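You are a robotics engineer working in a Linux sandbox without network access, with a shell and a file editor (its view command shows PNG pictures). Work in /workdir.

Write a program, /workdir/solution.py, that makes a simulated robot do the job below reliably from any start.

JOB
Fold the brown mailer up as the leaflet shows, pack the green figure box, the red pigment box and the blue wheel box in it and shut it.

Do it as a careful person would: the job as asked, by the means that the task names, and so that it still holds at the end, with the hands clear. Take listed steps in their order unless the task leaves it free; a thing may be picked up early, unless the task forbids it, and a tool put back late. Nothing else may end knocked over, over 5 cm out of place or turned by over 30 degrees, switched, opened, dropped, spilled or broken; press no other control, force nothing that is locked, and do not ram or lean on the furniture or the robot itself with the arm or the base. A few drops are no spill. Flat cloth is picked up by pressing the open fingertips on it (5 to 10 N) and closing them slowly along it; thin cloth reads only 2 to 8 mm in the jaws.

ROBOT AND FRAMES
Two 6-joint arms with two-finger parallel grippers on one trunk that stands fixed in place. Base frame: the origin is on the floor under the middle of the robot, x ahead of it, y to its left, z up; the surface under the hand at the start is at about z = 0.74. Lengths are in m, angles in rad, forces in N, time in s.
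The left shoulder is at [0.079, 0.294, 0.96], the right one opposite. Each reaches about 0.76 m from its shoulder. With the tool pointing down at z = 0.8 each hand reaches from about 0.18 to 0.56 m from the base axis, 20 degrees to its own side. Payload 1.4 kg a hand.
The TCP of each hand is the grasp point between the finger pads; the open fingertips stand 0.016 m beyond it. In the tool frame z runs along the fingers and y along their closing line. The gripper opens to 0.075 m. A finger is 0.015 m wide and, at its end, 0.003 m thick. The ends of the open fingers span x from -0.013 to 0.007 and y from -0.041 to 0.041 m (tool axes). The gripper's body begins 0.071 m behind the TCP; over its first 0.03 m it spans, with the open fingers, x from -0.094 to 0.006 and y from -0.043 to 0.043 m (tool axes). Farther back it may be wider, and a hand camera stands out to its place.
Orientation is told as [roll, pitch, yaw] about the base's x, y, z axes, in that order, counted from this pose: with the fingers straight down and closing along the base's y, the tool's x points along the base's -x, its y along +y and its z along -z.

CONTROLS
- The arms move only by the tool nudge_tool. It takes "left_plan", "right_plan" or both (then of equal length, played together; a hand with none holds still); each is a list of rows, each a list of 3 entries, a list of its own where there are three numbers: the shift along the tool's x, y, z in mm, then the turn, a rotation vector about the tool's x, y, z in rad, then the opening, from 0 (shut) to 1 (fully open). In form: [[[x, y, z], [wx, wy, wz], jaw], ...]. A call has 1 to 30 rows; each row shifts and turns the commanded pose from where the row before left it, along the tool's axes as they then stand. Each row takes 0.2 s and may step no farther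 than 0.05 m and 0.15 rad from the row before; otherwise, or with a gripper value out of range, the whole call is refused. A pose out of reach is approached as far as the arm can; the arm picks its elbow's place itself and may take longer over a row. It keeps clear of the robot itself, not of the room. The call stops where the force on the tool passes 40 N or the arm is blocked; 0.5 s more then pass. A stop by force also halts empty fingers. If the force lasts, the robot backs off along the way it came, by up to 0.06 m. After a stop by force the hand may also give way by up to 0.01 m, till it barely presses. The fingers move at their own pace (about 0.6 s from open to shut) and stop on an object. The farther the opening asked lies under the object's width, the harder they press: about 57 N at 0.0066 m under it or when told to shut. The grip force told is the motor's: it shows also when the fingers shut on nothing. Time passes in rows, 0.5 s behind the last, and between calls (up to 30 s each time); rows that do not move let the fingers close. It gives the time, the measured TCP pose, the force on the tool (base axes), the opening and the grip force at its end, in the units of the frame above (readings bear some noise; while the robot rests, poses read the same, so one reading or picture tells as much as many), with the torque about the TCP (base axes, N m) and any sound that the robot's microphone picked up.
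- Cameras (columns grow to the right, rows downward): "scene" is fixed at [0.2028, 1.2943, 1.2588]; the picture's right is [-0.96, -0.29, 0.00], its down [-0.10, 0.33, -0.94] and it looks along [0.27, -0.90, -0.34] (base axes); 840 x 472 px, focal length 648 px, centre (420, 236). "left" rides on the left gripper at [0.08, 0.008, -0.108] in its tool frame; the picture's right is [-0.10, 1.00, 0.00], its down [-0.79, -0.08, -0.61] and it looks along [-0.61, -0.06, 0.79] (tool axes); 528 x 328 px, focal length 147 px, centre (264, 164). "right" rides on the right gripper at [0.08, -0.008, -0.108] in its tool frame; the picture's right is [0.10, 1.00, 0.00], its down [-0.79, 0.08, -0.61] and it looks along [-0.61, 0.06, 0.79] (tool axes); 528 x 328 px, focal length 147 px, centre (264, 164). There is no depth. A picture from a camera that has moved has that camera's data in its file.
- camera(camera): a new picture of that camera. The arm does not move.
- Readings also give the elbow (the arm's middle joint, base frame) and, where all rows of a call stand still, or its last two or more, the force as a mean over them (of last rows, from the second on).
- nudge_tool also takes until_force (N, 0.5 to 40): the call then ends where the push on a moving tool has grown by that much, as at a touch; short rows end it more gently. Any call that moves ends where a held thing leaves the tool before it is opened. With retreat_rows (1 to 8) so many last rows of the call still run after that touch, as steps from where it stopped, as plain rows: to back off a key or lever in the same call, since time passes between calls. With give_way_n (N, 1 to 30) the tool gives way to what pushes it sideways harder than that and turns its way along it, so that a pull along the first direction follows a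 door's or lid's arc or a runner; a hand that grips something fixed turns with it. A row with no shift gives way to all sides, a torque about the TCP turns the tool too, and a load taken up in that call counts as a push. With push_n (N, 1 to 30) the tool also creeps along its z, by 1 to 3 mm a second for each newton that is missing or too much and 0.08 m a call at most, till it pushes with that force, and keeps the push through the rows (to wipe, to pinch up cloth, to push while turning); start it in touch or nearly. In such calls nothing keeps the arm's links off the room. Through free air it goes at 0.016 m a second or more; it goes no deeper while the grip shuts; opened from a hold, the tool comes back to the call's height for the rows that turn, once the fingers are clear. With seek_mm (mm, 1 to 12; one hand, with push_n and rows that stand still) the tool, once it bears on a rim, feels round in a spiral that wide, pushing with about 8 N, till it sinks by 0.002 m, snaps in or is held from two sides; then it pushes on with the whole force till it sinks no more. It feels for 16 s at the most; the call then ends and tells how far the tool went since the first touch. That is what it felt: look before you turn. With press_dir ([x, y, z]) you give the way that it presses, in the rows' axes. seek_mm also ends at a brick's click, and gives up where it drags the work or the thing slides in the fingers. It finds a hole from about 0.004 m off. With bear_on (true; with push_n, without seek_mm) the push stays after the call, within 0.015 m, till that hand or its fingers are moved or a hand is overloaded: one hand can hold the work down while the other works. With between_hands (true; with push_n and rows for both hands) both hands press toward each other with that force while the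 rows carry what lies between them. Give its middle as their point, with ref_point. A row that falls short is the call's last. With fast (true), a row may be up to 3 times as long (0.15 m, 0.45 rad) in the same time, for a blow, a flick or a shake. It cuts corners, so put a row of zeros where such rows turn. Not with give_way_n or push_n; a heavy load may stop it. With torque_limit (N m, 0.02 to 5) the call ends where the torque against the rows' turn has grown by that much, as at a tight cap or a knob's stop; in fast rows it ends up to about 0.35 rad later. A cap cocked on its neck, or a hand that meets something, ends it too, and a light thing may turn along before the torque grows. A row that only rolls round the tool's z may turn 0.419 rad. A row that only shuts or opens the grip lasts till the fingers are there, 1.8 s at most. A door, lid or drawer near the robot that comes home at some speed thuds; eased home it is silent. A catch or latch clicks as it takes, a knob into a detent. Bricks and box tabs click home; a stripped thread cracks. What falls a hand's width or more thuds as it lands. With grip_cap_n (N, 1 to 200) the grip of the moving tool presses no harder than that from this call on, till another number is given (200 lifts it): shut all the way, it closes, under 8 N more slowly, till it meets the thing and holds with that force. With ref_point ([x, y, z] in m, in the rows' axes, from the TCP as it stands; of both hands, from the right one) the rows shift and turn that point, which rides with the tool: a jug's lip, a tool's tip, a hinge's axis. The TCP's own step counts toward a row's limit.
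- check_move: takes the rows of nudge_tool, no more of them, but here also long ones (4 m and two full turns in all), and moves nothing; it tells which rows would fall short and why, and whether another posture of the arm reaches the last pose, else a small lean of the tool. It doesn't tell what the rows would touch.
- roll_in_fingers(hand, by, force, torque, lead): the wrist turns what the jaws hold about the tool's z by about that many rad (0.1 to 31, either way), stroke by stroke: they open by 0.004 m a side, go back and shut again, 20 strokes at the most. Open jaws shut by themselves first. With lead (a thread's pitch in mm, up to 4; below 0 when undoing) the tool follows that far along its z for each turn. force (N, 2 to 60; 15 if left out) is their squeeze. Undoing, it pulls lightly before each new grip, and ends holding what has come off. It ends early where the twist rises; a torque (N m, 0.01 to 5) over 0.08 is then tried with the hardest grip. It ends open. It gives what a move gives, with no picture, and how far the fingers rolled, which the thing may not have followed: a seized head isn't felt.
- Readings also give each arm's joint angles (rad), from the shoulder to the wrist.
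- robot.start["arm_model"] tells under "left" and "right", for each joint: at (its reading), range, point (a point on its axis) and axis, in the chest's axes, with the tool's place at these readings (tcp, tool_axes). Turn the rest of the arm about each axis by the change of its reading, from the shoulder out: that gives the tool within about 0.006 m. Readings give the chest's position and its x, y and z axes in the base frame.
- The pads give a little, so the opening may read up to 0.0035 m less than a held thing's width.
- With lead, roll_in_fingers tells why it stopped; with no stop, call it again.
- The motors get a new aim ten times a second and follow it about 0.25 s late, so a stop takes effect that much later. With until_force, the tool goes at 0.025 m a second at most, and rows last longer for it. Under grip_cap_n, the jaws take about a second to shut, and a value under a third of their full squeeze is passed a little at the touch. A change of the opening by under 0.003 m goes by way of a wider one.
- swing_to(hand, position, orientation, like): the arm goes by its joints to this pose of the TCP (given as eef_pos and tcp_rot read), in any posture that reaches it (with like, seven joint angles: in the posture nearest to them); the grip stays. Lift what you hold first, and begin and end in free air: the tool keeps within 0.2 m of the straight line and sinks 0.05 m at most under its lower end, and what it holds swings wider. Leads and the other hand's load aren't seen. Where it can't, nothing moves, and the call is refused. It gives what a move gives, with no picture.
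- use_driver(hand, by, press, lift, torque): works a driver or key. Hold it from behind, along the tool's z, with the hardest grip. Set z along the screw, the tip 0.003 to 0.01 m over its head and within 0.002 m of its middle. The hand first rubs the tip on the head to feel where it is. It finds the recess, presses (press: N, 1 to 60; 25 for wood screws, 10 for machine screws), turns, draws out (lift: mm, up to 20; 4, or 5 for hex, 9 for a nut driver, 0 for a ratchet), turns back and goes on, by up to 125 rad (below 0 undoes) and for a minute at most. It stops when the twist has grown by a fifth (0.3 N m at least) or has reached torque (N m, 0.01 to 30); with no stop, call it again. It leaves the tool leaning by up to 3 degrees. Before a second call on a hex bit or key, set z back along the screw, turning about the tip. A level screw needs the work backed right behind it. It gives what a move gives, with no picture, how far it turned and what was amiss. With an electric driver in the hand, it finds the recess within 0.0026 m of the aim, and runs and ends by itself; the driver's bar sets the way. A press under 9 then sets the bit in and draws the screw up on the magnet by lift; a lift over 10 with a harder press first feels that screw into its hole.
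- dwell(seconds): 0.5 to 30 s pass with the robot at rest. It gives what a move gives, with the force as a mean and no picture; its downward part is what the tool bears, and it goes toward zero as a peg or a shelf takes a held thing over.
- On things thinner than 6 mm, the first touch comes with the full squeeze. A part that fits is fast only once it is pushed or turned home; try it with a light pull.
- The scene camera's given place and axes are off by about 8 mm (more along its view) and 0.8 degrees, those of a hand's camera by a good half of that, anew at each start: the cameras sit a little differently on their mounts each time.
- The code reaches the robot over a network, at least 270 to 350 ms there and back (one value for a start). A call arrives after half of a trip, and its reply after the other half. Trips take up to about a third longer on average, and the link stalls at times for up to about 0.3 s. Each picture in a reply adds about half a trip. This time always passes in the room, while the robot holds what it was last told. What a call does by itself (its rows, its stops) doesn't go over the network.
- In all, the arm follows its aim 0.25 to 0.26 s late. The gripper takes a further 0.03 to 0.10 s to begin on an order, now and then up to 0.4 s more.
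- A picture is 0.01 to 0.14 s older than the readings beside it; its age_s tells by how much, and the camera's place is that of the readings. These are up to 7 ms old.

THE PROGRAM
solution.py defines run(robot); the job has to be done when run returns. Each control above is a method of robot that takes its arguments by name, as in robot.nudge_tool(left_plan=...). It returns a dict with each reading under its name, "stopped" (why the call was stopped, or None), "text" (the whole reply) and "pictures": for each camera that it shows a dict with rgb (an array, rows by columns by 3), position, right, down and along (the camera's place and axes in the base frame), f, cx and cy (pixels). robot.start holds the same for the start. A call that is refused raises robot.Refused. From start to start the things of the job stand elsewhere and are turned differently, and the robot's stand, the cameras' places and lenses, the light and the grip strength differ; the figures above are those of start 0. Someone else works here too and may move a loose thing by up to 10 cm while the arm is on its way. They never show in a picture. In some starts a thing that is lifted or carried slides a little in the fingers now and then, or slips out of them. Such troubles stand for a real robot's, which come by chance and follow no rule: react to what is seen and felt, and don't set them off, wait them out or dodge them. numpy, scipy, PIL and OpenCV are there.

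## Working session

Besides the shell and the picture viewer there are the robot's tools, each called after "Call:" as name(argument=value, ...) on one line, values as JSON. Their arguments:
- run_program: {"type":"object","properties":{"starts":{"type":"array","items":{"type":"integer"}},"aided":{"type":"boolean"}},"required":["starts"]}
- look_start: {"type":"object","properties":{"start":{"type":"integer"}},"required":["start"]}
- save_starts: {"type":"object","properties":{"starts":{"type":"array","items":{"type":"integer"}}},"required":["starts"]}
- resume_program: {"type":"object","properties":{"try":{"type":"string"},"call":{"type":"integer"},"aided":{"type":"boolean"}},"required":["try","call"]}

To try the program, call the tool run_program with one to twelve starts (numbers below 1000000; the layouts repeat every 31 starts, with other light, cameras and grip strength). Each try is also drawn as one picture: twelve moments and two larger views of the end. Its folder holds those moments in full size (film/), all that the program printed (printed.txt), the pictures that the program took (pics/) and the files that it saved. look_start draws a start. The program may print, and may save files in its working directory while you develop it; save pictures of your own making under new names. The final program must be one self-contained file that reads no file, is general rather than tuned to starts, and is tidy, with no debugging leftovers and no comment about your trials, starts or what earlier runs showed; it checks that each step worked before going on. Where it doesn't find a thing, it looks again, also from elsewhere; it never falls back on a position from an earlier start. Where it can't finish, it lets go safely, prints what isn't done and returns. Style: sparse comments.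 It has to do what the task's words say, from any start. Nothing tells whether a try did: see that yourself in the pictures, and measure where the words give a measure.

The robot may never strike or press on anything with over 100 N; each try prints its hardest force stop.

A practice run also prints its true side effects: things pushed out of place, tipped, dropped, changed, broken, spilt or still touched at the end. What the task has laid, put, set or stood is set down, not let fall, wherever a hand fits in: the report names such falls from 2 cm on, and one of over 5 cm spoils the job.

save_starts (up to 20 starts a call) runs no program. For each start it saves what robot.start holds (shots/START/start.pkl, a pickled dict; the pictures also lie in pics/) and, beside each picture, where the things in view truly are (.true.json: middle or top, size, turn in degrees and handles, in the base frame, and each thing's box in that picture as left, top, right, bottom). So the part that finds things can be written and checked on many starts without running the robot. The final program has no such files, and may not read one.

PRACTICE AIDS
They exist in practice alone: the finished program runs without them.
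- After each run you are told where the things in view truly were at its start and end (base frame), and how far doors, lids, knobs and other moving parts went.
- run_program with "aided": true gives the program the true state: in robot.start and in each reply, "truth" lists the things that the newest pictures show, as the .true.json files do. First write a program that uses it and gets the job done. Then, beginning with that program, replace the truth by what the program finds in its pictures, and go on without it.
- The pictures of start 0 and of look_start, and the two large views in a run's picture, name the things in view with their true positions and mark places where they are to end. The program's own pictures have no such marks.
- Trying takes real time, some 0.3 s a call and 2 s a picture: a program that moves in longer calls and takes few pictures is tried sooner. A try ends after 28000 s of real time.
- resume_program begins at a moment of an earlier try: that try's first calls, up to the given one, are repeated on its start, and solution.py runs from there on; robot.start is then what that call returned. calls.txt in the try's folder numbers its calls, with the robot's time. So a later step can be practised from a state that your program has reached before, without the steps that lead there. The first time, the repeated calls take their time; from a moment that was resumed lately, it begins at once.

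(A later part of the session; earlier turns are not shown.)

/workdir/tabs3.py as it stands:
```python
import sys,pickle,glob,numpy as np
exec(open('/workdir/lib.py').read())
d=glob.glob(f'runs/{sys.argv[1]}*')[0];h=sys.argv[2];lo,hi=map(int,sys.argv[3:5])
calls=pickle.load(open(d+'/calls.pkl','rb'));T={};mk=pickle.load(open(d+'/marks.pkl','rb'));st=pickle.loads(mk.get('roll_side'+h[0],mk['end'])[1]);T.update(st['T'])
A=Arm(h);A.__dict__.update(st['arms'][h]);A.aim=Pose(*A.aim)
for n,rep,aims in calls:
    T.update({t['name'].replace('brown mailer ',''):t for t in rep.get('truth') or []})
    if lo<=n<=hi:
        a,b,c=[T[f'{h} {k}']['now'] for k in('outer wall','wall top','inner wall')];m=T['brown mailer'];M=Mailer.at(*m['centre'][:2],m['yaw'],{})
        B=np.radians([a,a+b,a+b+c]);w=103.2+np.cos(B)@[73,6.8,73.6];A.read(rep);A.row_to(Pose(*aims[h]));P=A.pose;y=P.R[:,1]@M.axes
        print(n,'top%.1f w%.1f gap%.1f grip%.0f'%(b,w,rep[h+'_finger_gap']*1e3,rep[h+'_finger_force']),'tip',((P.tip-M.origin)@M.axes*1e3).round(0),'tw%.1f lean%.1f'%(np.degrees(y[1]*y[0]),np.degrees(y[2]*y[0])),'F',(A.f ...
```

Call:
run_program(starts=[110,111,112,113,114,115], aided=true)

```text
start 110: the program ran to its end; ended at 1171 s after 492 calls; force stops 2, the hardest at 42 N; side effects: none; picture: runs/107_start110/film.png
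truly, at the start (base frame, m): brown mailer middle [0.352, 0.31, 0.741], turned -109.0 degrees; green figure box middle [0.452, 0.054, 0.748], turned 165.0 degrees; brown mailer inside top [0.356, 0.308, 0.743], turned -109.0 degrees; red pigment box middle [0.491, -0.234, 0.748], turned 4.0 degrees; blue wheel box middle [0.55, -0.086, 0.748], turned -33.0 degrees; brown mailer right front ear middle [0.219, 0.22, 0.741], turned to -0.0 degrees (shut 90.0, open 0.0); brown mailer front wall middle [0.259, 0.341, 0.741], turned to 0.0 degrees (shut 90.0, open 0.0); brown mailer right outer wall middle [0.307, 0.177, 0.741], turned to 0.0 degrees (shut 90.0, open 0.0); brown mailer right wall top middle [0.294, 0.139, 0.741], turned to 0.0 degrees (shut 90.0, open 0.0); brown mailer right back ear middle [0.403, 0.158, 0.741], turned to 0.0 degrees (shut 90.0, open 0.0); brown mailer back wall middle [0.445, 0.278, 0.741], turned to -0.0 degrees (shut 90.0, open 0.0); brown mailer right inner wall middle [0.282, 0.102, 0.741], turned to 0.0 degrees (shut 90.0, open 0.0); brown mailer left front ear middle [0.301, 0.462, 0.741], turned to -0.0 degrees (shut 90.0, open 0.0); brown mailer left outer wall middle [0.397, 0.442, 0.741], turned to 0.0 degrees (shut 90.0, open 0.0); brown mailer left back ear middle [0.484, 0.4, 0.741], turned to 0.0 degrees (shut 90.0, open 0.0); brown mailer right lid wing middle [0.498, 0.134, 0.741], turned to 0.0 degrees (shut 90.0, open 0.0)
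truly, at the end (base frame, m): brown mailer middle [0.446, -0.008, 0.741], turned -92.0 degrees; green figure box middle [0.574, -0.312, 0.748], turned -179.0 degrees; brown mailer inside top [0.45, -0.008, 0.743], turned -92.0 degrees; red pigment box middle [0.355, -0.319, 0.748], turned 1.0 degrees; blue wheel box middle [0.462, -0.314, 0.748], turned 1.0 degrees; brown mailer right wall top middle [0.442, -0.108, 0.815], turned to 74.0 degrees (shut 90.0, open 0.0); brown mailer right lid wing middle [0.544, -0.131, 0.864], turned to 5.3 degrees (shut 90.0, open 0.0); brown mailer right front ear middle [0.404, -0.107, 0.78], turned to 89.5 degrees (shut 90.0, open 0.0); brown mailer right outer wall middle [0.442, -0.112, 0.778], turned to 89.8 degrees (shut 90.0, open 0.0); brown mailer right inner wall middle [0.442, -0.105, 0.78], turned to 105.3 degrees (shut 90.0, open 0.0); brown mailer right back ear middle [0.48, -0.11, 0.78], turned to 89.5 degrees (shut 90.0, open 0.0); brown mailer left wall top middle [0.449, 0.092, 0.815], turned to 75.2 degrees (shut 90.0, open 0.0); brown mailer front wall middle [0.38, -0.006, 0.778], turned to 83.4 degrees (shut 90.0, open 0.0); brown mailer lid middle [0.551, -0.012, 0.863], turned to -29.4 degrees (shut 90.0, open 0.0); brown mailer left front ear middle [0.411, 0.093, 0.78], turned to 89.5 degrees (shut 90.0, open 0.0); brown mailer left lid wing middle [0.555, 0.107, 0.863], turned to -0.0 degrees (shut 90.0, open 0.0)
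truly, parts that move: brown mailer right front ear turns from 90 (shut) to 0 (open) degrees: -0 at the start, -0 to 166.6 on the way, 89.5 at the end; brown mailer front wall turns from 90 (shut) to 0 (open) degrees: 0 at the start, 0 to 91.1 on the way, 83.4 at the end; brown mailer right outer wall turns from 90 (shut) to 0 (open) degrees: 0 at the start, -0.1 to 90.3 on the way, 89.8 at the end; brown mailer right wall top turns from 90 (shut) to 0 (open) degrees: 0 at the start, 0 to 85.3 on the way, 74 at the end; brown mailer right back ear turns from 90 (shut) to 0 (open) degrees: 0 at the start, -28.5 to 170.1 on the way, 89.5 at the end; brown mailer back wall turns from 90 (shut) to 0 (open) degrees: -0 at the start, -0.1 to 148.3 on the way, 83.5 at the end; brown mailer right inner wall turns from 90 (shut) to 0 (open) degrees: 0 at the start, -0.1 to 112.2 on the way, 105.3 at the end; brown mailer left front ear turns from 90 (shut) to 0 (open) degrees: -0 at the start, -0 to 165.7 on the way, 89.5 at the end

start 111: the program ran to its end; ended at 1191 s after 491 calls; force stops 0; side effects: none; picture: runs/107_start111/film.png
truly, at the start (base frame, m): brown mailer middle [0.407, 0.125, 0.741], turned -76.0 degrees; green figure box middle [0.35, -0.336, 0.748], turned 32.0 degrees; brown mailer inside top [0.41, 0.126, 0.743], turned -76.0 degrees; red pigment box middle [0.553, -0.177, 0.748], turned 48.0 degrees; blue wheel box middle [0.476, -0.298, 0.748], turned -15.0 degrees; brown mailer front wall middle [0.312, 0.102, 0.741], turned to 0.0 degrees (shut 90.0, open 0.0); brown mailer right front ear middle [0.343, -0.022, 0.741], turned to -0.0 degrees (shut 90.0, open 0.0); brown mailer right inner wall middle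 [0.459, -0.088, 0.741], turned to 0.0 degrees (shut 90.0, open 0.0); brown mailer right outer wall middle [0.44, -0.011, 0.741], turned to 0.0 degrees (shut 90.0, open 0.0); brown mailer left front ear middle [0.282, 0.226, 0.741], turned to -0.0 degrees (shut 90.0, open 0.0); brown mailer right wall top middle [0.449, -0.05, 0.741], turned to 0.0 degrees (shut 90.0, open 0.0); brown mailer left outer wall middle [0.373, 0.261, 0.741], turned to 0.0 degrees (shut 90.0, open 0.0); brown mailer back wall middle [0.502, 0.148, 0.741], turned to -0.0 degrees (shut 90.0, open 0.0); brown mailer right back ear middle [0.531, 0.024, 0.741], turned to 0.0 degrees (shut 90.0, open 0.0); brown mailer left wall top middle [0.364, 0.3, 0.741], turned to 0.0 degrees (shut 90.0, open 0.0); brown mailer left back ear middle [0.47, 0.272, 0.741], turned to 0.0 degrees (shut 90.0, open 0.0)
truly, at the end (base frame, m): brown mailer middle [0.474, 0.058, 0.741], turned -97.0 degrees; green figure box middle [0.35, -0.336, 0.748], turned 32.0 degrees; brown mailer inside top [0.478, 0.058, 0.743], turned -97.0 degrees; red pigment box middle [0.575, -0.335, 0.748], turned -2.0 degrees; blue wheel box middle [0.472, -0.332, 0.748], turned -1.0 degrees; brown mailer right inner wall middle [0.456, -0.103, 0.804], turned to 59.0 degrees (shut 90.0, open 0.0); brown mailer left front ear middle [0.407, 0.194, 0.77], turned to 0.2 degrees (shut 90.0, open 0.0); brown mailer right wall top middle [0.455, -0.115, 0.769], turned to 34.2 degrees (shut 90.0, open 0.0); brown mailer right front ear middle [0.403, -0.035, 0.786], turned to 88.5 degrees (shut 90.0, open 0.0); brown mailer left inner wall middle [0.499, 0.276, 0.742], turned to 0.0 degrees (shut 90.0, open 0.0); brown mailer left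 wall top middle [0.495, 0.237, 0.742], turned to -0.1 degrees (shut 90.0, open 0.0); brown mailer right outer wall middle [0.459, -0.079, 0.754], turned to 19.4 degrees (shut 90.0, open 0.0); brown mailer left outer wall middle [0.49, 0.197, 0.742], turned to 0.0 degrees (shut 90.0, open 0.0); brown mailer left back ear middle [0.539, 0.16, 0.785], turned to 72.5 degrees (shut 90.0, open 0.0); brown mailer right back ear middle [0.514, -0.048, 0.785], turned to 88.3 degrees (shut 90.0, open 0.0); brown mailer front wall middle [0.392, 0.068, 0.771], turned to 53.3 degrees (shut 90.0, open 0.0)
truly, parts that move: brown mailer front wall turns from 90 (shut) to 0 (open) degrees: 0 at the start, 0 to 92.2 on the way, 53.3 at the end; brown mailer right front ear turns from 90 (shut) to 0 (open) degrees: -0 at the start, -0 to 169.2 on the way, 88.5 at the end; brown mailer right inner wall turns from 90 (shut) to 0 (open) degrees: 0 at the start, 0 to 117.4 on the way, 59 at the end; brown mailer right outer wall turns from 90 (shut) to 0 (open) degrees: 0 at the start, -0.1 to 90.3 on the way, 19.4 at the end; brown mailer left front ear turns from 90 (shut) to 0 (open) degrees: -0 at the start, -0 to 0.4 on the way, 0.2 at the end; brown mailer right wall top turns from 90 (shut) to 0 (open) degrees: 0 at the start, 0 to 70.5 on the way, 34.2 at the end; brown mailer left outer wall turns from 90 (shut) to 0 (open) degrees: 0 at the start, -0.1 to 2.2 on the way, 0 at the end; brown mailer back wall turns from 90 (shut) to 0 (open) degrees: -0 at the start, -0.1 to 147.5 on the way, 64.1 at the end

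start 112: the program ran to its end; ended at 701 s after 291 calls; force stops 0; side effects: none; picture: runs/107_start112/film.png
truly, at the start (base frame, m): brown mailer middle [0.36, 0.139, 0.741], turned -102.0 degrees; green figure box middle [0.52, -0.138, 0.748], turned 83.0 degrees; brown mailer inside top [0.364, 0.138, 0.743], turned -102.0 degrees; red pigment box middle [0.424, -0.199, 0.748], turned -90.0 degrees; blue wheel box middle [0.563, -0.333, 0.748], turned 3.0 degrees; brown mailer right front ear middle [0.239, 0.034, 0.741], turned to -0.0 degrees (shut 90.0, open 0.0); brown mailer front wall middle [0.265, 0.159, 0.741], turned to 0.0 degrees (shut 90.0, open 0.0); brown mailer right outer wall middle [0.332, 0.002, 0.741], turned to 0.0 degrees (shut 90.0, open 0.0); brown mailer right inner wall middle [0.315, -0.075, 0.741], turned to 0.0 degrees (shut 90.0, open 0.0); brown mailer right wall top middle [0.323, -0.037, 0.741], turned to 0.0 degrees (shut 90.0, open 0.0); brown mailer right back ear middle [0.429, -0.005, 0.741], turned to 0.0 degrees (shut 90.0, open 0.0); brown mailer back wall middle [0.456, 0.119, 0.741], turned to -0.0 degrees (shut 90.0, open 0.0); brown mailer left front ear middle [0.292, 0.284, 0.741], turned to -0.0 degrees (shut 90.0, open 0.0); brown mailer left outer wall middle [0.389, 0.276, 0.741], turned to 0.0 degrees (shut 90.0, open 0.0); brown mailer right lid wing middle [0.526, -0.017, 0.741], turned to 0.0 degrees (shut 90.0, open 0.0); brown mailer left back ear middle [0.481, 0.244, 0.741], turned to 0.0 degrees (shut 90.0, open 0.0)
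truly, at the end (base frame, m): brown mailer middle [0.465, 0.053, 0.742], turned -95.0 degrees; green figure box middle [0.446, -0.335, 0.748], turned -2.0 degrees; brown mailer inside top [0.469, 0.052, 0.743], turned -95.0 degrees; red pigment box middle [0.345, -0.333, 0.748], turned -2.0 degrees; blue wheel box middle [0.563, -0.333, 0.748], turned 3.0 degrees; brown mailer left front ear middle [0.394, 0.187, 0.77], turned to 0.4 degrees (shut 90.0, open 0.0); brown mailer left inner wall middle [0.484, 0.271, 0.742], turned to -0.0 degrees (shut 90.0, open 0.0); brown mailer right inner wall middle [0.446, -0.166, 0.742], turned to -0.0 degrees (shut 90.0, open 0.0); brown mailer left wall top middle [0.48, 0.232, 0.742], turned to 0.2 degrees (shut 90.0, open 0.0); brown mailer right front ear middle [0.397, -0.041, 0.786], turned to 91.0 degrees (shut 90.0, open 0.0); brown mailer right wall top middle [0.45, -0.127, 0.742], turned to -0.0 degrees (shut 90.0, open 0.0); brown mailer left outer wall middle [0.477, 0.192, 0.742], turned to 0.2 degrees (shut 90.0, open 0.0); brown mailer right outer wall middle [0.453, -0.087, 0.742], turned to -0.1 degrees (shut 90.0, open 0.0); brown mailer left back ear middle [0.554, 0.173, 0.772], turned to -2.2 degrees (shut 90.0, open 0.0); brown mailer left lid wing middle [0.62, 0.159, 0.839], turned to 0.1 degrees (shut 90.0, open 0.0); brown mailer front wall middle [0.382, 0.06, 0.771], turned to 53.9 degrees (shut 90.0, open 0.0)
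truly, parts that move: brown mailer right front ear turns from 90 (shut) to 0 (open) degrees: -0 at the start, -0 to 167.4 on the way, 91 at the end; brown mailer front wall turns from 90 (shut) to 0 (open) degrees: 0 at the start, 0 to 87.7 on the way, 53.9 at the end; brown mailer right outer wall turns from 90 (shut) to 0 (open) degrees: 0 at the start, -0.1 to 0.1 on the way, -0.1 at the end; brown mailer right inner wall turns from 90 (shut) to 0 (open) degrees: 0 at the start, 0 to 0 on the way, -0 at the end; brown mailer right wall top turns from 90 (shut) to 0 (open) degrees: 0 at the start, 0 to 0 on the way, -0 at the end; brown mailer right back ear turns from 90 (shut) to 0 (open) degrees: 0 at the start, -27.3 to 0.1 on the way, -9.8 at the end; brown mailer back wall turns from 90 (shut) to 0 (open) degrees: -0 at the start, -0 to 147.8 on the way, 62.2 at the end; brown mailer left front ear turns from 90 (shut) to 0 (open) degrees: -0 at the start, -0 to 0.5 on the way, 0.4 at the end

start 113: the program ran to its end; ended at 1092 s after 450 calls; force stops 2, the hardest at 54 N; side effects: none; picture: runs/107_start113/film.png
truly, at the start (base frame, m): brown mailer middle [0.358, 0.223, 0.741], turned -98.0 degrees; green figure box middle [0.555, -0.284, 0.748], turned 132.0 degrees; brown mailer inside top [0.362, 0.223, 0.743], turned -98.0 degrees; red pigment box middle [0.691, -0.257, 0.748], turned 48.0 degrees; blue wheel box middle [0.301, -0.092, 0.748], turned -89.0 degrees; brown mailer right front ear middle [0.245, 0.11, 0.741], turned to -0.0 degrees (shut 90.0, open 0.0); brown mailer right outer wall middle [0.339, 0.084, 0.741], turned to 0.0 degrees (shut 90.0, open 0.0); brown mailer front wall middle [0.261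, 0.237, 0.741], turned to 0.0 degrees (shut 90.0, open 0.0); brown mailer right wall top middle [0.334, 0.045, 0.741], turned to 0.0 degrees (shut 90.0, open 0.0); brown mailer right inner wall middle [0.328, 0.006, 0.741], turned to 0.0 degrees (shut 90.0, open 0.0); brown mailer right back ear middle [0.436, 0.083, 0.741], turned to 0.0 degrees (shut 90.0, open 0.0); brown mailer back wall middle [0.455, 0.21, 0.741], turned to -0.0 degrees (shut 90.0, open 0.0); brown mailer left front ear middle [0.28, 0.363, 0.741], turned to -0.0 degrees (shut 90.0, open 0.0); brown mailer left outer wall middle [0.377, 0.362, 0.741], turned to 0.0 degrees (shut 90.0, open 0.0); brown mailer right lid wing middle [0.535, 0.078, 0.741], turned to 0.0 degrees (shut 90.0, open 0.0); brown mailer left back ear middle [0.472, 0.336, 0.741], turned to 0.0 degrees (shut 90.0, open 0.0)
truly, at the end (base frame, m): brown mailer middle [0.437, -0.008, 0.741], turned -92.0 degrees; green figure box middle [0.323, -0.321, 0.748], turned 180.0 degrees; brown mailer inside top [0.441, -0.008, 0.743], turned -92.0 degrees; red pigment box middle [0.529, -0.325, 0.748], turned 0.0 degrees; blue wheel box middle [0.427, -0.325, 0.748], turned -179.0 degrees; brown mailer right wall top middle [0.433, -0.108, 0.816], turned to 73.1 degrees (shut 90.0, open 0.0); brown mailer right lid wing middle [0.536, -0.131, 0.863], turned to 5.5 degrees (shut 90.0, open 0.0); brown mailer right front ear middle [0.395, -0.107, 0.78], turned to 89.5 degrees (shut 90.0, open 0.0); brown mailer right outer wall middle [0.433, -0.112, 0.778], turned to 89.8 degrees (shut 90.0, open 0.0); brown mailer right inner wall middle [0.433, -0.105, 0.78], turned to 106.1 degrees (shut 90.0, open 0.0); brown mailer right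 back ear middle [0.471, -0.11, 0.779], turned to 89.6 degrees (shut 90.0, open 0.0); brown mailer left wall top middle [0.44, 0.092, 0.815], turned to 74.5 degrees (shut 90.0, open 0.0); brown mailer left lid wing middle [0.547, 0.107, 0.862], turned to -0.0 degrees (shut 90.0, open 0.0); brown mailer left front ear middle [0.402, 0.093, 0.78], turned to 89.5 degrees (shut 90.0, open 0.0); brown mailer left outer wall middle [0.441, 0.095, 0.778], turned to 89.8 degrees (shut 90.0, open 0.0); brown mailer front wall middle [0.371, -0.006, 0.778], turned to 83.3 degrees (shut 90.0, open 0.0)
truly, parts that move: brown mailer right front ear turns from 90 (shut) to 0 (open) degrees: -0 at the start, -0 to 168.6 on the way, 89.5 at the end; brown mailer right outer wall turns from 90 (shut) to 0 (open) degrees: 0 at the start, 0 to 90.3 on the way, 89.8 at the end; brown mailer front wall turns from 90 (shut) to 0 (open) degrees: 0 at the start, 0 to 89.5 on the way, 83.3 at the end; brown mailer right wall top turns from 90 (shut) to 0 (open) degrees: 0 at the start, 0 to 80.4 on the way, 73.1 at the end; brown mailer right inner wall turns from 90 (shut) to 0 (open) degrees: 0 at the start, 0 to 111.6 on the way, 106.1 at the end; brown mailer right back ear turns from 90 (shut) to 0 (open) degrees: 0 at the start, -30.8 to 162.7 on the way, 89.6 at the end; brown mailer back wall turns from 90 (shut) to 0 (open) degrees: -0 at the start, -0.1 to 149 on the way, 83.8 at the end; brown mailer left front ear turns from 90 (shut) to 0 (open) degrees: -0 at the start, -0 to 167.1 on the way, 89.5 at the end

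start 114: the program ran to its end; ended at 1333 s after 571 calls; force stops 2, the hardest at 40 N; side effects: none; picture: runs/107_start114/film.png
truly, at the start (base frame, m): brown mailer middle [0.433, 0.252, 0.741], turned -86.0 degrees; green figure box middle [0.36, -0.09, 0.748], turned -18.0 degrees; brown mailer inside top [0.437, 0.253, 0.743], turned -86.0 degrees; red pigment box middle [0.724, -0.081, 0.748], turned 67.0 degrees; blue wheel box middle [0.598, -0.004, 0.748], turned -85.0 degrees; brown mailer right inner wall middle [0.449, 0.034, 0.741], turned to 0.0 degrees (shut 90.0, open 0.0); brown mailer front wall middle [0.336, 0.246, 0.741], turned to 0.0 degrees (shut 90.0, open 0.0); brown mailer right wall top middle [0.446, 0.073, 0.741], turned to 0.0 degrees (shut 90.0, open 0.0); brown mailer right front ear middle [0.346, 0.118, 0.741], turned to -0.0 degrees (shut 90.0, open 0.0); brown mailer left front ear middle [0.328, 0.373, 0.741], turned to -0.0 degrees (shut 90.0, open 0.0); brown mailer right outer wall middle [0.443, 0.113, 0.741], turned to 0.0 degrees (shut 90.0, open 0.0); brown mailer left outer wall middle [0.423, 0.392, 0.741], turned to 0.0 degrees (shut 90.0, open 0.0); brown mailer back wall middle [0.531, 0.259, 0.741], turned to -0.0 degrees (shut 90.0, open 0.0); brown mailer left wall top middle [0.42, 0.432, 0.741], turned to 0.0 degrees (shut 90.0, open 0.0); brown mailer right back ear middle [0.539, 0.132, 0.741], turned to 0.0 degrees (shut 90.0, open 0.0); brown mailer left back ear middle [0.52, 0.387, 0.741], turned to 0.0 degrees (shut 90.0, open 0.0)
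truly, at the end (base frame, m): brown mailer right wall top middle [0.37, -0.067, 0.815], turned to 79.8 degrees (shut 90.0, open 0.0); brown mailer left wall top middle [0.351, 0.133, 0.815], turned to 79.6 degrees (shut 90.0, open 0.0); brown mailer right front ear middle [0.332, -0.07, 0.78], turned to 89.9 degrees (shut 90.0, open 0.0); brown mailer right outer wall middle [0.37, -0.07, 0.778], turned to 89.7 degrees (shut 90.0, open 0.0); brown mailer right inner wall middle [0.369, -0.063, 0.78], turned to 99.6 degrees (shut 90.0, open 0.0); brown mailer left outer wall middle [0.351, 0.136, 0.778], turned to 89.7 degrees (shut 90.0, open 0.0); brown mailer left inner wall middle [0.351, 0.129, 0.78], turned to 99.7 degrees (shut 90.0, open 0.0); brown mailer left front ear middle [0.313, 0.129, 0.78], turned to 89.8 degrees (shut 90.0, open 0.0); brown mailer lid middle [0.361, 0.033, 0.812], turned to 91.0 degrees (shut 90.0, open 0.0); brown mailer tuck flap middle [0.302, 0.028, 0.777], turned to 88.5 degrees (shut 90.0, open 0.0); brown mailer front wall middle [0.295, 0.027, 0.778], turned to 83.5 degrees (shut 90.0, open 0.0)
truly, parts that move: brown mailer right inner wall turns from 90 (shut) to 0 (open) degrees: 0 at the start, 0 to 107.7 on the way, 99.6 at the end; brown mailer front wall turns from 90 (shut) to 0 (open) degrees: 0 at the start, 0 to 89.1 on the way, 83.5 at the end; brown mailer right wall top turns from 90 (shut) to 0 (open) degrees: 0 at the start, -0.3 to 82 on the way, 79.8 at the end; brown mailer right front ear turns from 90 (shut) to 0 (open) degrees: -0 at the start, -0 to 166.9 on the way, 89.9 at the end; brown mailer left front ear turns from 90 (shut) to 0 (open) degrees: -0 at the start, -0 to 166.7 on the way, 89.8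 at the end; brown mailer right outer wall turns from 90 (shut) to 0 (open) degrees: 0 at the start, 0 to 90.2 on the way, 89.7 at the end; brown mailer left outer wall turns from 90 (shut) to 0 (open) degrees: 0 at the start, 0 to 90.3 on the way, 89.7 at the end; brown mailer back wall turns from 90 (shut) to 0 (open) degrees: -0 at the start, -0.1 to 148.8 on the way, 91 at the end

start 115: the program ran to its end; ended at 1286 s after 547 calls; force stops 1, the hardest at 40 N; side effects: none; picture: runs/107_start115/film.png
truly, at the start (base frame, m): brown mailer middle [0.312, 0.254, 0.741], turned -76.0 degrees; green figure box middle [0.289, -0.174, 0.748], turned -166.0 degrees; brown mailer inside top [0.316, 0.255, 0.743], turned -76.0 degrees; red pigment box middle [0.491, -0.006, 0.748], turned -97.0 degrees; blue wheel box middle [0.471, -0.116, 0.748], turned 28.0 degrees; brown mailer back wall middle [0.407, 0.278, 0.741], turned to -0.0 degrees (shut 90.0, open 0.0); brown mailer right back ear middle [0.437, 0.154, 0.741], turned to 0.0 degrees (shut 90.0, open 0.0); brown mailer right outer wall middle [0.347, 0.118, 0.741], turned to 0.0 degrees (shut 90.0, open 0.0); brown mailer front wall middle [0.217, 0.229, 0.741], turned to 0.0 degrees (shut 90.0, open 0.0); brown mailer lid middle [0.5, 0.302, 0.741], turned to -0.0 degrees (shut 90.0, open 0.0); brown mailer left back ear middle [0.374, 0.401, 0.741], turned to 0.0 degrees (shut 90.0, open 0.0); brown mailer left outer wall middle [0.277, 0.389, 0.741], turned to 0.0 degrees (shut 90.0, open 0.0); brown mailer right wall top middle [0.357, 0.08, 0.741], turned to 0.0 degrees (shut 90.0, open 0.0); brown mailer right front ear middle [0.25, 0.106, 0.741], turned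 to -0.0 degrees (shut 90.0, open 0.0); brown mailer right lid wing middle [0.53, 0.187, 0.741], turned to 0.0 degrees (shut 90.0, open 0.0); brown mailer left wall top middle [0.267, 0.428, 0.741], turned to 0.0 degrees (shut 90.0, open 0.0)
truly, at the end (base frame, m): brown mailer middle [0.405, -0.01, 0.741], turned -92.0 degrees; brown mailer right wall top middle [0.401, -0.11, 0.815], turned to 81.7 degrees (shut 90.0, open 0.0); brown mailer right front ear middle [0.363, -0.109, 0.78], turned to 89.8 degrees (shut 90.0, open 0.0); brown mailer right outer wall middle [0.401, -0.114, 0.778], turned to 89.7 degrees (shut 90.0, open 0.0); brown mailer right inner wall middle [0.401, -0.106, 0.78], turned to 97.7 degrees (shut 90.0, open 0.0); brown mailer left wall top middle [0.409, 0.09, 0.815], turned to 80.9 degrees (shut 90.0, open 0.0); brown mailer lid middle [0.405, -0.01, 0.812], turned to 91.2 degrees (shut 90.0, open 0.0); brown mailer left front ear middle [0.371, 0.091, 0.78], turned to 89.7 degrees (shut 90.0, open 0.0); brown mailer left outer wall middle [0.409, 0.093, 0.778], turned to 89.7 degrees (shut 90.0, open 0.0); brown mailer left lid wing middle [0.41, 0.081, 0.785], turned to 91.0 degrees (shut 90.0, open 0.0); brown mailer left inner wall middle [0.409, 0.086, 0.78], turned to 98.5 degrees (shut 90.0, open 0.0); brown mailer front wall middle [0.34, -0.008, 0.778], turned to 83.6 degrees (shut 90.0, open 0.0); brown mailer tuck flap middle [0.346, -0.008, 0.777], turned to 88.4 degrees (shut 90.0, open 0.0); brown mailer back wall middle [0.466, -0.013, 0.778], turned to 91.0 degrees (shut 90.0, open 0.0)
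truly, parts that move: brown mailer back wall turns from 90 (shut) to 0 (open) degrees: -0 at the start, -0 to 148.1 on the way, 91 at the end; brown mailer right back ear turns from 90 (shut) to 0 (open) degrees: 0 at the start, -28 to 163.5 on the way, 89.6 at the end; brown mailer right outer wall turns from 90 (shut) to 0 (open) degrees: 0 at the start, 0 to 90 on the way, 89.7 at the end; brown mailer front wall turns from 90 (shut) to 0 (open) degrees: 0 at the start, 0 to 91.1 on the way, 83.6 at the end; brown mailer lid turns from 90 (shut) to 0 (open) degrees: -0 at the start, -59 to 91.2 on the way, 91.2 at the end; brown mailer left back ear turns from 90 (shut) to 0 (open) degrees: 0 at the start, -12.3 to 122 on the way, 89.6 at the end; brown mailer left outer wall turns from 90 (shut) to 0 (open) degrees: 0 at the start, -0.1 to 90.2 on the way, 89.7 at the end; brown mailer right wall top turns from 90 (shut) to 0 (open) degrees: 0 at the start, -0.3 to 83.6 on the way, 81.7 at the end
```

```bash
cd /workdir; ./sm | grep -vE '^[0-4] '
```

```text
# runs/107_start110
 TXT stopped in row 5 (right hand): the held thing left the tool; the commanded pose is now the measured one
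 TXT stopped in row 1 (right hand): the held thing left the tool; the commanded pose is now the measured one
 TXT stopped in row 10 (right hand): the held thing left the tool; the commanded pose is now the measured one
 TXT heard: click, click
5 440,77,-84 fw:90 bw:84 lbe:71 rfe:90 rbe:90 rlw:5 row:90 rwt:81 riw:98
 TXT stopped in row 9 (left hand): the held thing left the tool; the commanded pose is now the measured one
TROUBLE 371 the left wall's tabs did not click home roll_side
t 435,18,-89 fw:84 lfe:90 lbe:90 low:90 lwt:78 liw:102
 TXT stopped in row 4 (left hand): the force on the tool passed its limit at 40 N (the readings are from after the stop); the commanded pose is now the measured one
TROUBLE 428 stopped in row 4 (left hand): the force on the tool passed its limit at 40 N (the readings raise_side
t 444,-3,-89
 TXT stopped in row 7 (left hand): the force on the tool passed its limit at 42 N (the readings are from after the stop); the commanded pose is now the measured one
TROUBLE 486 stopped in row 7 (left hand): the force on the tool passed its limit at 42 N (the readings raise_side
t 442,-3,-89
6 446,-8,-92
FAILED
# runs/107_start111
 TXT stopped in row 5 (right hand): the held thing left the tool; the commanded pose is now the measured one
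 TXT stopped in row 6 (right hand): the held thing left the tool; the commanded pose is now the measured one
TROUBLE 319 the right wall's tabs did not click home roll_side
t 468,52,-86 fw:88 bw:91 lbe:120 rfe:90 rbe:90 rlw:8 row:90 rwt:60 riw:114
TROUBLE 368 the right hand has no hold of the right front ear hook_front close_on check_hold
t 455,60,-92 fw:72 lbe:97 rfe:68 rlw:5 row:33 riw:58
 TXT stopped in row 21 (right hand): the held thing left the tool; the commanded pose is now the measured one
TROUBLE 487 the right wall's tabs did not click home roll_side
t 444,64,-94 fw:92 lbe:122 rfe:88 row:49 rwt:44 riw:55
5 474,58,-97 fw:53 bw:64 lbe:72 row:19 rwt:34 riw:59
FAILED
# runs/107_start112
TROUBLE 197 the left back ear does not stay folded hold_back fold_ear
t 448,57,-96 fw:86 bw:64 lbe:-4 rfe:91 rbe:-10
TROUBLE 242 the left back ear does not stay folded hold_back fold_ear
t 455,55,-97
TROUBLE 287 the left back ear does not stay folded hold_back fold_ear
t 455,54,-97
5 465,53,-95 fw:54
FAILED
# runs/107_start113
 TXT stopped in row 6 (right hand): the held thing left the tool; the commanded pose is now the measured one
 TXT stopped in row 9 (right hand): the held thing left the tool; the commanded pose is now the measured one
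 TXT heard: click, click
5 447,63,-89 fw:84 bw:84 lbe:71 rfe:90 rbe:90 rlw:5 row:90 rwt:80 riw:99
 TXT stopped in row 7 (left hand): the held thing left the tool; the commanded pose is now the measured one
 TXT stopped in row 5 (left hand): the held thing left the tool; the commanded pose is now the measured one
 TXT stopped in row 14 (left hand): the held thing left the tool; the commanded pose is now the measured one
 TXT stopped in row 4 (left hand): the held thing left the tool; the commanded pose is now the measured one
 TXT stopped in row 4 (left hand): the held thing left the tool; the commanded pose is now the measured one
 TXT stopped in row 4 (left hand): the held thing left the tool; the commanded pose is now the measured one
TROUBLE 354 the left wall's tabs did not click home roll_side
t 436,9,-91 lfe:90 lbe:90 low:90 lwt:77 liw:103 riw:103
 TXT stopped in row 6 (left hand): the force on the tool passed its limit at 54 N (the readings are from after the stop); the commanded pose is now the measured one
TROUBLE 394 stopped in row 6 (left hand): the force on the tool passed its limit at 54 N (the readings raise_side
t 431,1,-89
 TXT stopped in row 6 (left hand): the force on the tool passed its limit at 51 N (the readings are from after the stop); the commanded pose is now the measured one
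TROUBLE 444 stopped in row 6 (left hand): the force on the tool passed its limit at 51 N (the readings raise_side
t 433,-6,-90
6 437,-8,-92
FAILED
# runs/107_start114
 TXT stopped in row 4 (right hand): the held thing left the tool; the commanded pose is now the measured one
 TXT stopped in row 8 (right hand): the held thing left the tool; the commanded pose is now the measured one
 TXT stopped in row 23 (right hand): the force on the tool passed its limit at 40 N (the readings are from after the stop); the commanded pose is now the measured one
TROUBLE 106 stopped in row 23 (right hand): the force on the tool passed its limit at 40 N (the readin drag
t 427,212,-97
 TXT stopped in row 5 (right hand): the held thing left the tool; the commanded pose is now the measured one
 TXT heard: click, click
5 445,69,-90 fw:88 bw:84 lbe:71 rfe:90 rbe:90 rlw:6 row:90 rwt:82 riw:97
 TXT stopped in row 6 (left hand): the held thing left the tool; the commanded pose is now the measured one
 TXT heard: click, click
 TXT stopped in row 2 (left hand): the force on the tool passed its limit at 40 N (the readings are from after the stop); the commanded pose is now the measured one
6 441,5,-91 fw:84 lfe:90 lbe:90 low:90 lwt:80 liw:99
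7 415,-19,-111
8 405,-3,-91 l:4 tf:49 llw:88 rlw:88
 TXT right hand out of reach, approached as far as the arm can: row 3 (row 3: the arm would meet the robot's body; short by 0.005 m and 0.017 rad)
 TXT right hand out of reach, approached as far as the arm can: row 1 (row 1: the arm would meet the robot's body; short by 0.009 m and 0.017 rad)
 TXT right hand out of reach, approached as far as the arm can: row 2 (row 2: the arm would meet the robot's body; short by 0.006 m and 0.017 rad)
 TXT right hand out of reach, approached as far as the arm can: row 1 (row 1: the arm would meet the robot's body; short by 0.007 m and 0.017 rad)
TROUBLE 497 an arm fell short
t 396,-3,-90 bw:91 l:81 tf:96
 TXT left hand out of reach, approached as far as the arm can: row 13 (row 13: joint 4 at its end (1 is at the shoulder); short by 0.006 m and 0.017 rad)
 TXT right hand out of reach, approached as far as the arm can: row 4 (row 4: the arm would meet the robot's body; short by 0.016 m and 0.017 rad)
 TXT right hand out of reach, approached as far as the arm can: row 1 (row 1: the arm would meet the robot's body; short by 0.014 m and 0.0 rad)
 TXT right hand out of reach, approached as far as the arm can: row 1 (row 1: the arm would meet the robot's body; short by 0.016 m and 0.0 rad)
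 TXT right hand out of reach, approached as far as the arm can: row 1 (row 1: the arm would meet the robot's body; short by 0.014 m and 0.0 rad)
 TXT right hand out of reach, approached as far as the arm can: row 2 (row 2: the arm would meet the robot's body; short by 0.003 m and 0.017 rad)
 TXT right hand out of reach, approached as far as the arm can: row 1 (row 1: the arm would meet the robot's body; short by 0.01 m and 0.017 rad)
 TXT right hand out of reach, approached as far as the arm can: row 1 (row 1: the arm would meet the robot's body; short by 0.01 m and 0.017 rad)
 TXT right hand out of reach, approached as far as the arm can: row 1 (row 1: the arm would meet the robot's body; short by 0.008 m and 0.017 rad)
TROUBLE 539 an arm fell short
t 360,33,-85 l:91 tf:88
 TXT right hand out of reach, approached as far as the arm can: row 25 (row 25: the arm would meet the robot's body; short by 0.008 m and 0.0 rad)
 TXT right hand out of reach, approached as far as the arm can: row 1 (row 1: the arm would meet the robot's body; short by 0.041 m and 0.017 rad)
 TXT right hand out of reach, approached as far as the arm can: row 1 (row 1: the arm would meet the robot's body; short by 0.042 m and 0.017 rad)
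 TXT right hand out of reach, approached as far as the arm can: row 1 (row 1: the arm would meet the robot's body; short by 0.043 m and 0.017 rad)
TROUBLE 565 an arm fell short turn_tuck_under travel
t 360,33,-85
9 360,33,-85
FAILED
# runs/107_start115
 TXT stopped in row 16 (left hand): the force on the tool passed its limit at 40 N (the readings are from after the stop); the commanded pose is now the measured one
TROUBLE 136 stopped in row 16 (left hand): the force on the tool passed its limit at 40 N (the reading drag
t 374,145,-107
 TXT stopped in row 6 (right hand): the held thing left the tool; the commanded pose is now the measured one
 TXT heard: click, click
5 456,50,-91 fw:84 bw:84 lbe:72 rfe:90 rbe:90 row:90 rwt:83 riw:96
 TXT stopped in row 14 (left hand): the held thing left the tool; the commanded pose is now the measured one
 TXT heard: click, click
6 443,-2,-92 lfe:90 lbe:90 low:90 lwt:82 liw:98
7 423,-28,-114
8 411,-12,-93 l:4 tf:50 llw:91 rlw:87
9 405,-10,-92 bw:91 l:91 tf:88
```

```bash
cd /workdir; grep -h "== roll_side" runs/107_start11[013]/log.txt | head; python tabs3.py 107_start110 left 333 345; echo; python tabs3.py 107_start111 right 273 287
```

```text
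== roll_sider 255 t585.4
== roll_sidel 323 t743.4
== roll_sider 269 t608.4
== roll_sider+ 442 t1052.4
== roll_sider 241 t574.8
== roll_sidel 297 t707.7
333 top69.3 w95.3 gap10.1 grip3 tip [-88.  11.  37.] tw-1.7 lean1.9 F [-0.  0.  1.] cmd20  e held thing left th
334 top73.0 w96.8 gap10.5 grip3 tip [-92.   6.  28.] tw-1.7 lean1.1 F [ 1.  1. 14.] cmd20  
335 top72.9 w95.7 gap14.0 grip0 tip [-91.   6.  28.] tw-1.7 lean1.4 F [ 1.  1. 12.] cmd20  
336 top72.9 w95.7 gap30.8 grip0 tip [-89.  11.  35.] tw-0.8 lean4.9 F [-0. -0. -1.] cmd-0  
337 top72.9 w95.7 gap30.8 grip0 tip [-88.  13.  37.] tw-0.8 lean5.3 F [ 1.  0. -1.] cmd-0  
338 top72.9 w95.7 gap30.8 grip0 tip [-91.   7.  29.] tw-1.0 lean4.7 F [-2. -5. 23.] cmd17  
339 top72.9 w95.7 gap30.8 grip0 tip [-91.   6.  27.] tw-0.5 lean4.4 F [-0. -1.  0.] cmd-0  
340 top78.1 w96.8 gap9.4 grip5 tip [-92.  11.  32.] tw-2.5 lean1.1 F [1. 2. 8.] cmd20  
341 top78.2 w95.8 gap14.0 grip0 tip [-91.  11.  32.] tw-2.8 lean1.4 F [ 4.  2. 11.] cmd20  
342 top78.1 w95.7 gap30.8 grip0 tip [-89.   5.  26.] tw-2.4 lean4.5 F [-0. -1.  0.] cmd-0  
343 top78.1 w95.7 gap30.8 grip0 tip [-87.   9.  29.] tw-2.6 lean5.1 F [-2. -7. 24.] cmd17  
344 top78.1 w95.7 gap30.8 grip0 tip [-89.   7.  26.] tw-2.2 lean4.9 F [-0. -2.  0.] cmd-0  
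345 top78.0 w96.8 gap9.4 grip1 tip [-92.   8.  29.] tw-1.7 lean0.8 F [ 2.  0. 15.] cmd20  

273 top1.2 w231.2 gap1.9 grip0 tip [268.  18.  28.] tw0.5 lean-28.4 F [0. 0. 1.] cmd-0  
274 top5.8 w108.0 gap72.0 grip0 tip [127.  14.  93.] tw0.5 lean-28.1 F [1. 1. 0.] cmd0  
275 top65.9 w66.6 gap30.9 grip0 tip [80. 17. 34.] tw1.1 lean-6.4 F [0. 1. 1.] cmd-0  
276 top65.5 w66.0 gap30.9 grip1 tip [80. 15. 35.] tw1.2 lean-6.0 F [-1.  2.  0.] cmd-0  
277 top64.3 w71.0 gap30.7 grip0 tip [81. 14. 32.] tw1.7 lean-5.4 F [ 1. -2. 19.] cmd17  
278 top63.4 w67.9 gap30.7 grip1 tip [82. 11. 32.] tw1.8 lean-5.5 F [-1. -0. -0.] cmd-0  
279 top63.7 w90.4 gap13.3 grip1 tip [84. 15. 39.] tw1.9 lean-2.3 F [-1. -1. -1.] cmd20  he held thing left t
280 top70.5 w96.9 gap9.3 grip4 tip [89. 14. 31.] tw1.5 lean-0.2 F [-0. -1. 19.] cmd20  
281 top69.6 w89.9 gap14.5 grip1 tip [88. 14. 31.] tw1.7 lean-0.4 F [ 0. -2. 19.] cmd20  
282 top62.9 w69.2 gap31.0 grip0 tip [81. 11. 29.] tw1.8 lean-5.0 F [-1. -1.  1.] cmd-0  
283 top62.7 w69.1 gap31.0 grip1 tip [81. 11. 29.] tw1.9 lean-5.1 F [-1.  0.  0.] cmd-0  
284 top62.4 w69.5 gap31.0 grip0 tip [79. 14. 32.] tw1.8 lean-5.4 F [ 1. -3. 21.] cmd17  
285 top61.9 w69.3 gap31.0 grip1 tip [81. 12. 29.] tw1.5 lean-5.1 F [-1.  0. -1.] cmd-0  
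286 top65.2 w96.8 gap10.0 grip3 tip [87. 10. 30.] tw2.0 lean-0.6 F [ 1.  1. 14.] cmd20  
287 top63.5 w91.5 gap14.1 grip0 tip [86. 11. 30.] tw2.0 lean-0.9 F [-1.  1. 15.] cmd20  
```

```bash
cd /workdir && awk '/== roll_sider /{p=1} p' runs/107_start111/log.txt | head -12 | cut -c1-130; awk '/== roll_sidel /{p=1} p' runs/107_start110/log.txt | head -18 | cut -c1-130; ./x 'for k in ("right","left"): c.picture(k)' -r 107_start111:roll_sider@277
```

```text
== roll_sider 269 t608.4
 est-true 2.9,9.7,1.2 s0.94
roll_side R90,11,34 e-4,1,4 F0,1,1 g31 riw:90 row:88 rwt:66 rlw:8
seat_tabs R90,9,35 e-4,-1,0 F-1,2,0 g31 
seat_tabs R91,8,32 e-3,-2,2 F1,-2,19 g31 riw:95
seat_tabs R91,6,32 e-3,-4,-1 F-1,-0,-0 g31 rwt:63
 TXT stopped in row 5 (right hand): the held thing left the tool; the commanded pose is now the measured one
seat_tabs L-88,50,27 e-3,3,4 F0,-1,9 g2.1 R100,8,31 e1,-2,-5 F-0,-1,19 g9.3 rfe:90 riw:110 rwt:70
seat_tabs R100,8,31 e1,-2,-5 F-0,-1,19 g9.3 
seat_tabs R98,8,31 e-1,-2,-4 F-0,-2,19 g14 riw:105
seat_tabs R93,7,29 e-1,-3,-6 F-1,-1,1 g31 riw:95 rwt:63 M:467,52,-86,0
seat_tabs R91,10,32 e-3,-0,2 F1,-3,21 g31 
== roll_sidel 323 t743.4
 est-true 2.3,-3.6,-0.7 lwt+6 s0.78
roll_side L-87,10,32 e7,0,2 F1,0,1 g31 low:89 lbe:89 lwt:84 liw:72
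seat_tabs L-88,10,36 e6,0,1 F2,0,-0 g31 
seat_tabs L-90,11,34 e4,1,4 F-2,-4,22 g31 lwt:86 liw:74
seat_tabs L-91,8,33 e3,-2,-0 F1,-0,-1 g31 
 TXT stopped in row 9 (left hand): the held thing left the tool; the commanded pose is now the measured one
seat_tabs L-98,4,28 e2,-6,-7 F1,1,14 g10 R101,2,41 e-3,2,-1 F-1,2,8 g8.6 lwt:73 liw:107 M:438,20,-89,0
seat_tabs L-98,4,28 e2,-6,-7 F1,1,14 g10 
seat_tabs L-97,4,28 e2,-6,-7 F1,1,12 g14 
seat_tabs L-95,8,35 e-1,-2,-0 F-0,-0,-1 g31 
seat_tabs L-97,5,29 e-3,-5,-1 F-2,-5,23 g31 riw:100
seat_tabs L-97,3,27 e-3,-7,-6 F-0,-1,0 g31 
seat_tabs L-97,6,32 e2,-4,-8 F1,2,8 g9.4 lwt:78 liw:102
seat_tabs L-96,5,32 e4,-5,-8 F4,2,11 g14 M:436,19,-88,0
seat_tabs L-94,0,26 e0,-10,-9 F-0,-1,0 g31 
seat_tabs L-92,4,29 e2,-6,-1 F-1,-7,24 g31 
seat_tabs L-94,2,26 e-0,-8,-7 F-0,-2,-0 g31 
resume 107_start111 277
```

Call:
resume_program(try="107_start111", call=277, aided=true)

```text
start 111: the program ran to its end; ended at 633 s after 2 calls; force stops 0; side effects: mailer front is still touched; mailer left back ear is still touched; mailer right inner is still touched; mailer right side is still touched; mailer right roll is still touched; picture: runs/108_start111/film.png
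truly, at the start (base frame, m): brown mailer middle [0.407, 0.125, 0.741], turned -76.0 degrees; green figure box middle [0.35, -0.336, 0.748], turned 32.0 degrees; brown mailer inside top [0.41, 0.126, 0.743], turned -76.0 degrees; red pigment box middle [0.553, -0.177, 0.748], turned 48.0 degrees; blue wheel box middle [0.476, -0.298, 0.748], turned -15.0 degrees; brown mailer front wall middle [0.312, 0.102, 0.741], turned to 0.0 degrees (shut 90.0, open 0.0); brown mailer right front ear middle [0.343, -0.022, 0.741], turned to -0.0 degrees (shut 90.0, open 0.0); brown mailer right inner wall middle [0.459, -0.088, 0.741], turned to 0.0 degrees (shut 90.0, open 0.0); brown mailer right outer wall middle [0.44, -0.011, 0.741], turned to 0.0 degrees (shut 90.0, open 0.0); brown mailer left front ear middle [0.282, 0.226, 0.741], turned to -0.0 degrees (shut 90.0, open 0.0); brown mailer right wall top middle [0.449, -0.05, 0.741], turned to 0.0 degrees (shut 90.0, open 0.0); brown mailer left outer wall middle [0.373, 0.261, 0.741], turned to 0.0 degrees (shut 90.0, open 0.0); brown mailer back wall middle [0.502, 0.148, 0.741], turned to -0.0 degrees (shut 90.0, open 0.0); brown mailer right back ear middle [0.531, 0.024, 0.741], turned to 0.0 degrees (shut 90.0, open 0.0); brown mailer left wall top middle [0.364, 0.3, 0.741], turned to 0.0 degrees (shut 90.0, open 0.0); brown mailer left back ear middle [0.47, 0.272, 0.741], turned to 0.0 degrees (shut 90.0, open 0.0)
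truly, at the end (base frame, m): brown mailer middle [0.466, 0.054, 0.741], turned -86.0 degrees; green figure box middle [0.35, -0.336, 0.748], turned 32.0 degrees; brown mailer inside top [0.47, 0.054, 0.743], turned -86.0 degrees; red pigment box middle [0.575, -0.335, 0.748], turned -2.0 degrees; blue wheel box middle [0.472, -0.332, 0.748], turned -1.0 degrees; brown mailer left back ear middle [0.497, 0.142, 0.776], turned to 120.8 degrees (shut 90.0, open 0.0); brown mailer right inner wall middle [0.472, -0.031, 0.784], turned to 94.8 degrees (shut 90.0, open 0.0); brown mailer right outer wall middle [0.473, -0.05, 0.778], turned to 88.7 degrees (shut 90.0, open 0.0); brown mailer right front ear middle [0.438, -0.048, 0.777], turned to 90.1 degrees (shut 90.0, open 0.0); brown mailer right wall top middle [0.473, -0.048, 0.816], turned to 64.3 degrees (shut 90.0, open 0.0); brown mailer left outer wall middle [0.456, 0.194, 0.742], turned to 0.5 degrees (shut 90.0, open 0.0); brown mailer back wall middle [0.526, 0.058, 0.778], turned to 91.2 degrees (shut 90.0, open 0.0); brown mailer left wall top middle [0.453, 0.233, 0.742], turned to 1.1 degrees (shut 90.0, open 0.0); brown mailer left front ear middle [0.395, 0.177, 0.777], turned to 0.4 degrees (shut 90.0, open 0.0); brown mailer front wall middle [0.404, 0.05, 0.778], turned to 88.6 degrees (shut 90.0, open 0.0); brown mailer left lid wing middle [0.545, 0.179, 0.868], turned to 0.1 degrees (shut 90.0, open 0.0)
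truly, parts that move: brown mailer front wall turns from 90 (shut) to 0 (open) degrees: 0 at the start, 0 to 88.8 on the way, 88.6 at the end; brown mailer right front ear turns from 90 (shut) to 0 (open) degrees: -0 at the start, -0 to 169.2 on the way, 90.1 at the end; brown mailer right inner wall turns from 90 (shut) to 0 (open) degrees: 0 at the start, 0 to 94.8 on the way, 94.8 at the end; brown mailer right outer wall turns from 90 (shut) to 0 (open) degrees: 0 at the start, 0 to 88.7 on the way, 88.7 at the end; brown mailer left front ear turns from 90 (shut) to 0 (open) degrees: -0 at the start, -0 to 0.4 on the way, 0.4 at the end; brown mailer right wall top turns from 90 (shut) to 0 (open) degrees: 0 at the start, 0 to 65.9 on the way, 64.3 at the end; brown mailer left outer wall turns from 90 (shut) to 0 (open) degrees: 0 at the start, -0.1 to 2.2 on the way, 0.5 at the end; brown mailer back wall turns from 90 (shut) to 0 (open) degrees: -0 at the start, -0.1 to 147.5 on the way, 91.2 at the end
```

```bash
cd /workdir && python - <<'E'
import cv2,numpy as np,glob
f=sorted(glob.glob('runs/108_start111/pics/*.png'))[-2:];print(f)
a,b=[cv2.imread(x) for x in f]
im=np.hstack([cv2.resize(a[128:328,170:370],None,fx=3.28,fy=3.28,interpolation=cv2.INTER_CUBIC),cv2.resize(b[:,:300],None,fx=2,fy=2,interpolation=cv2.INTER_CUBIC)]);im=(255*(im/255.)**.6).astype(np.uint8);cv2.imwrite('v/a.png',im)
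E
```

```text
['runs/108_start111/pics/325_right.png', 'runs/108_start111/pics/326_left.png']
```

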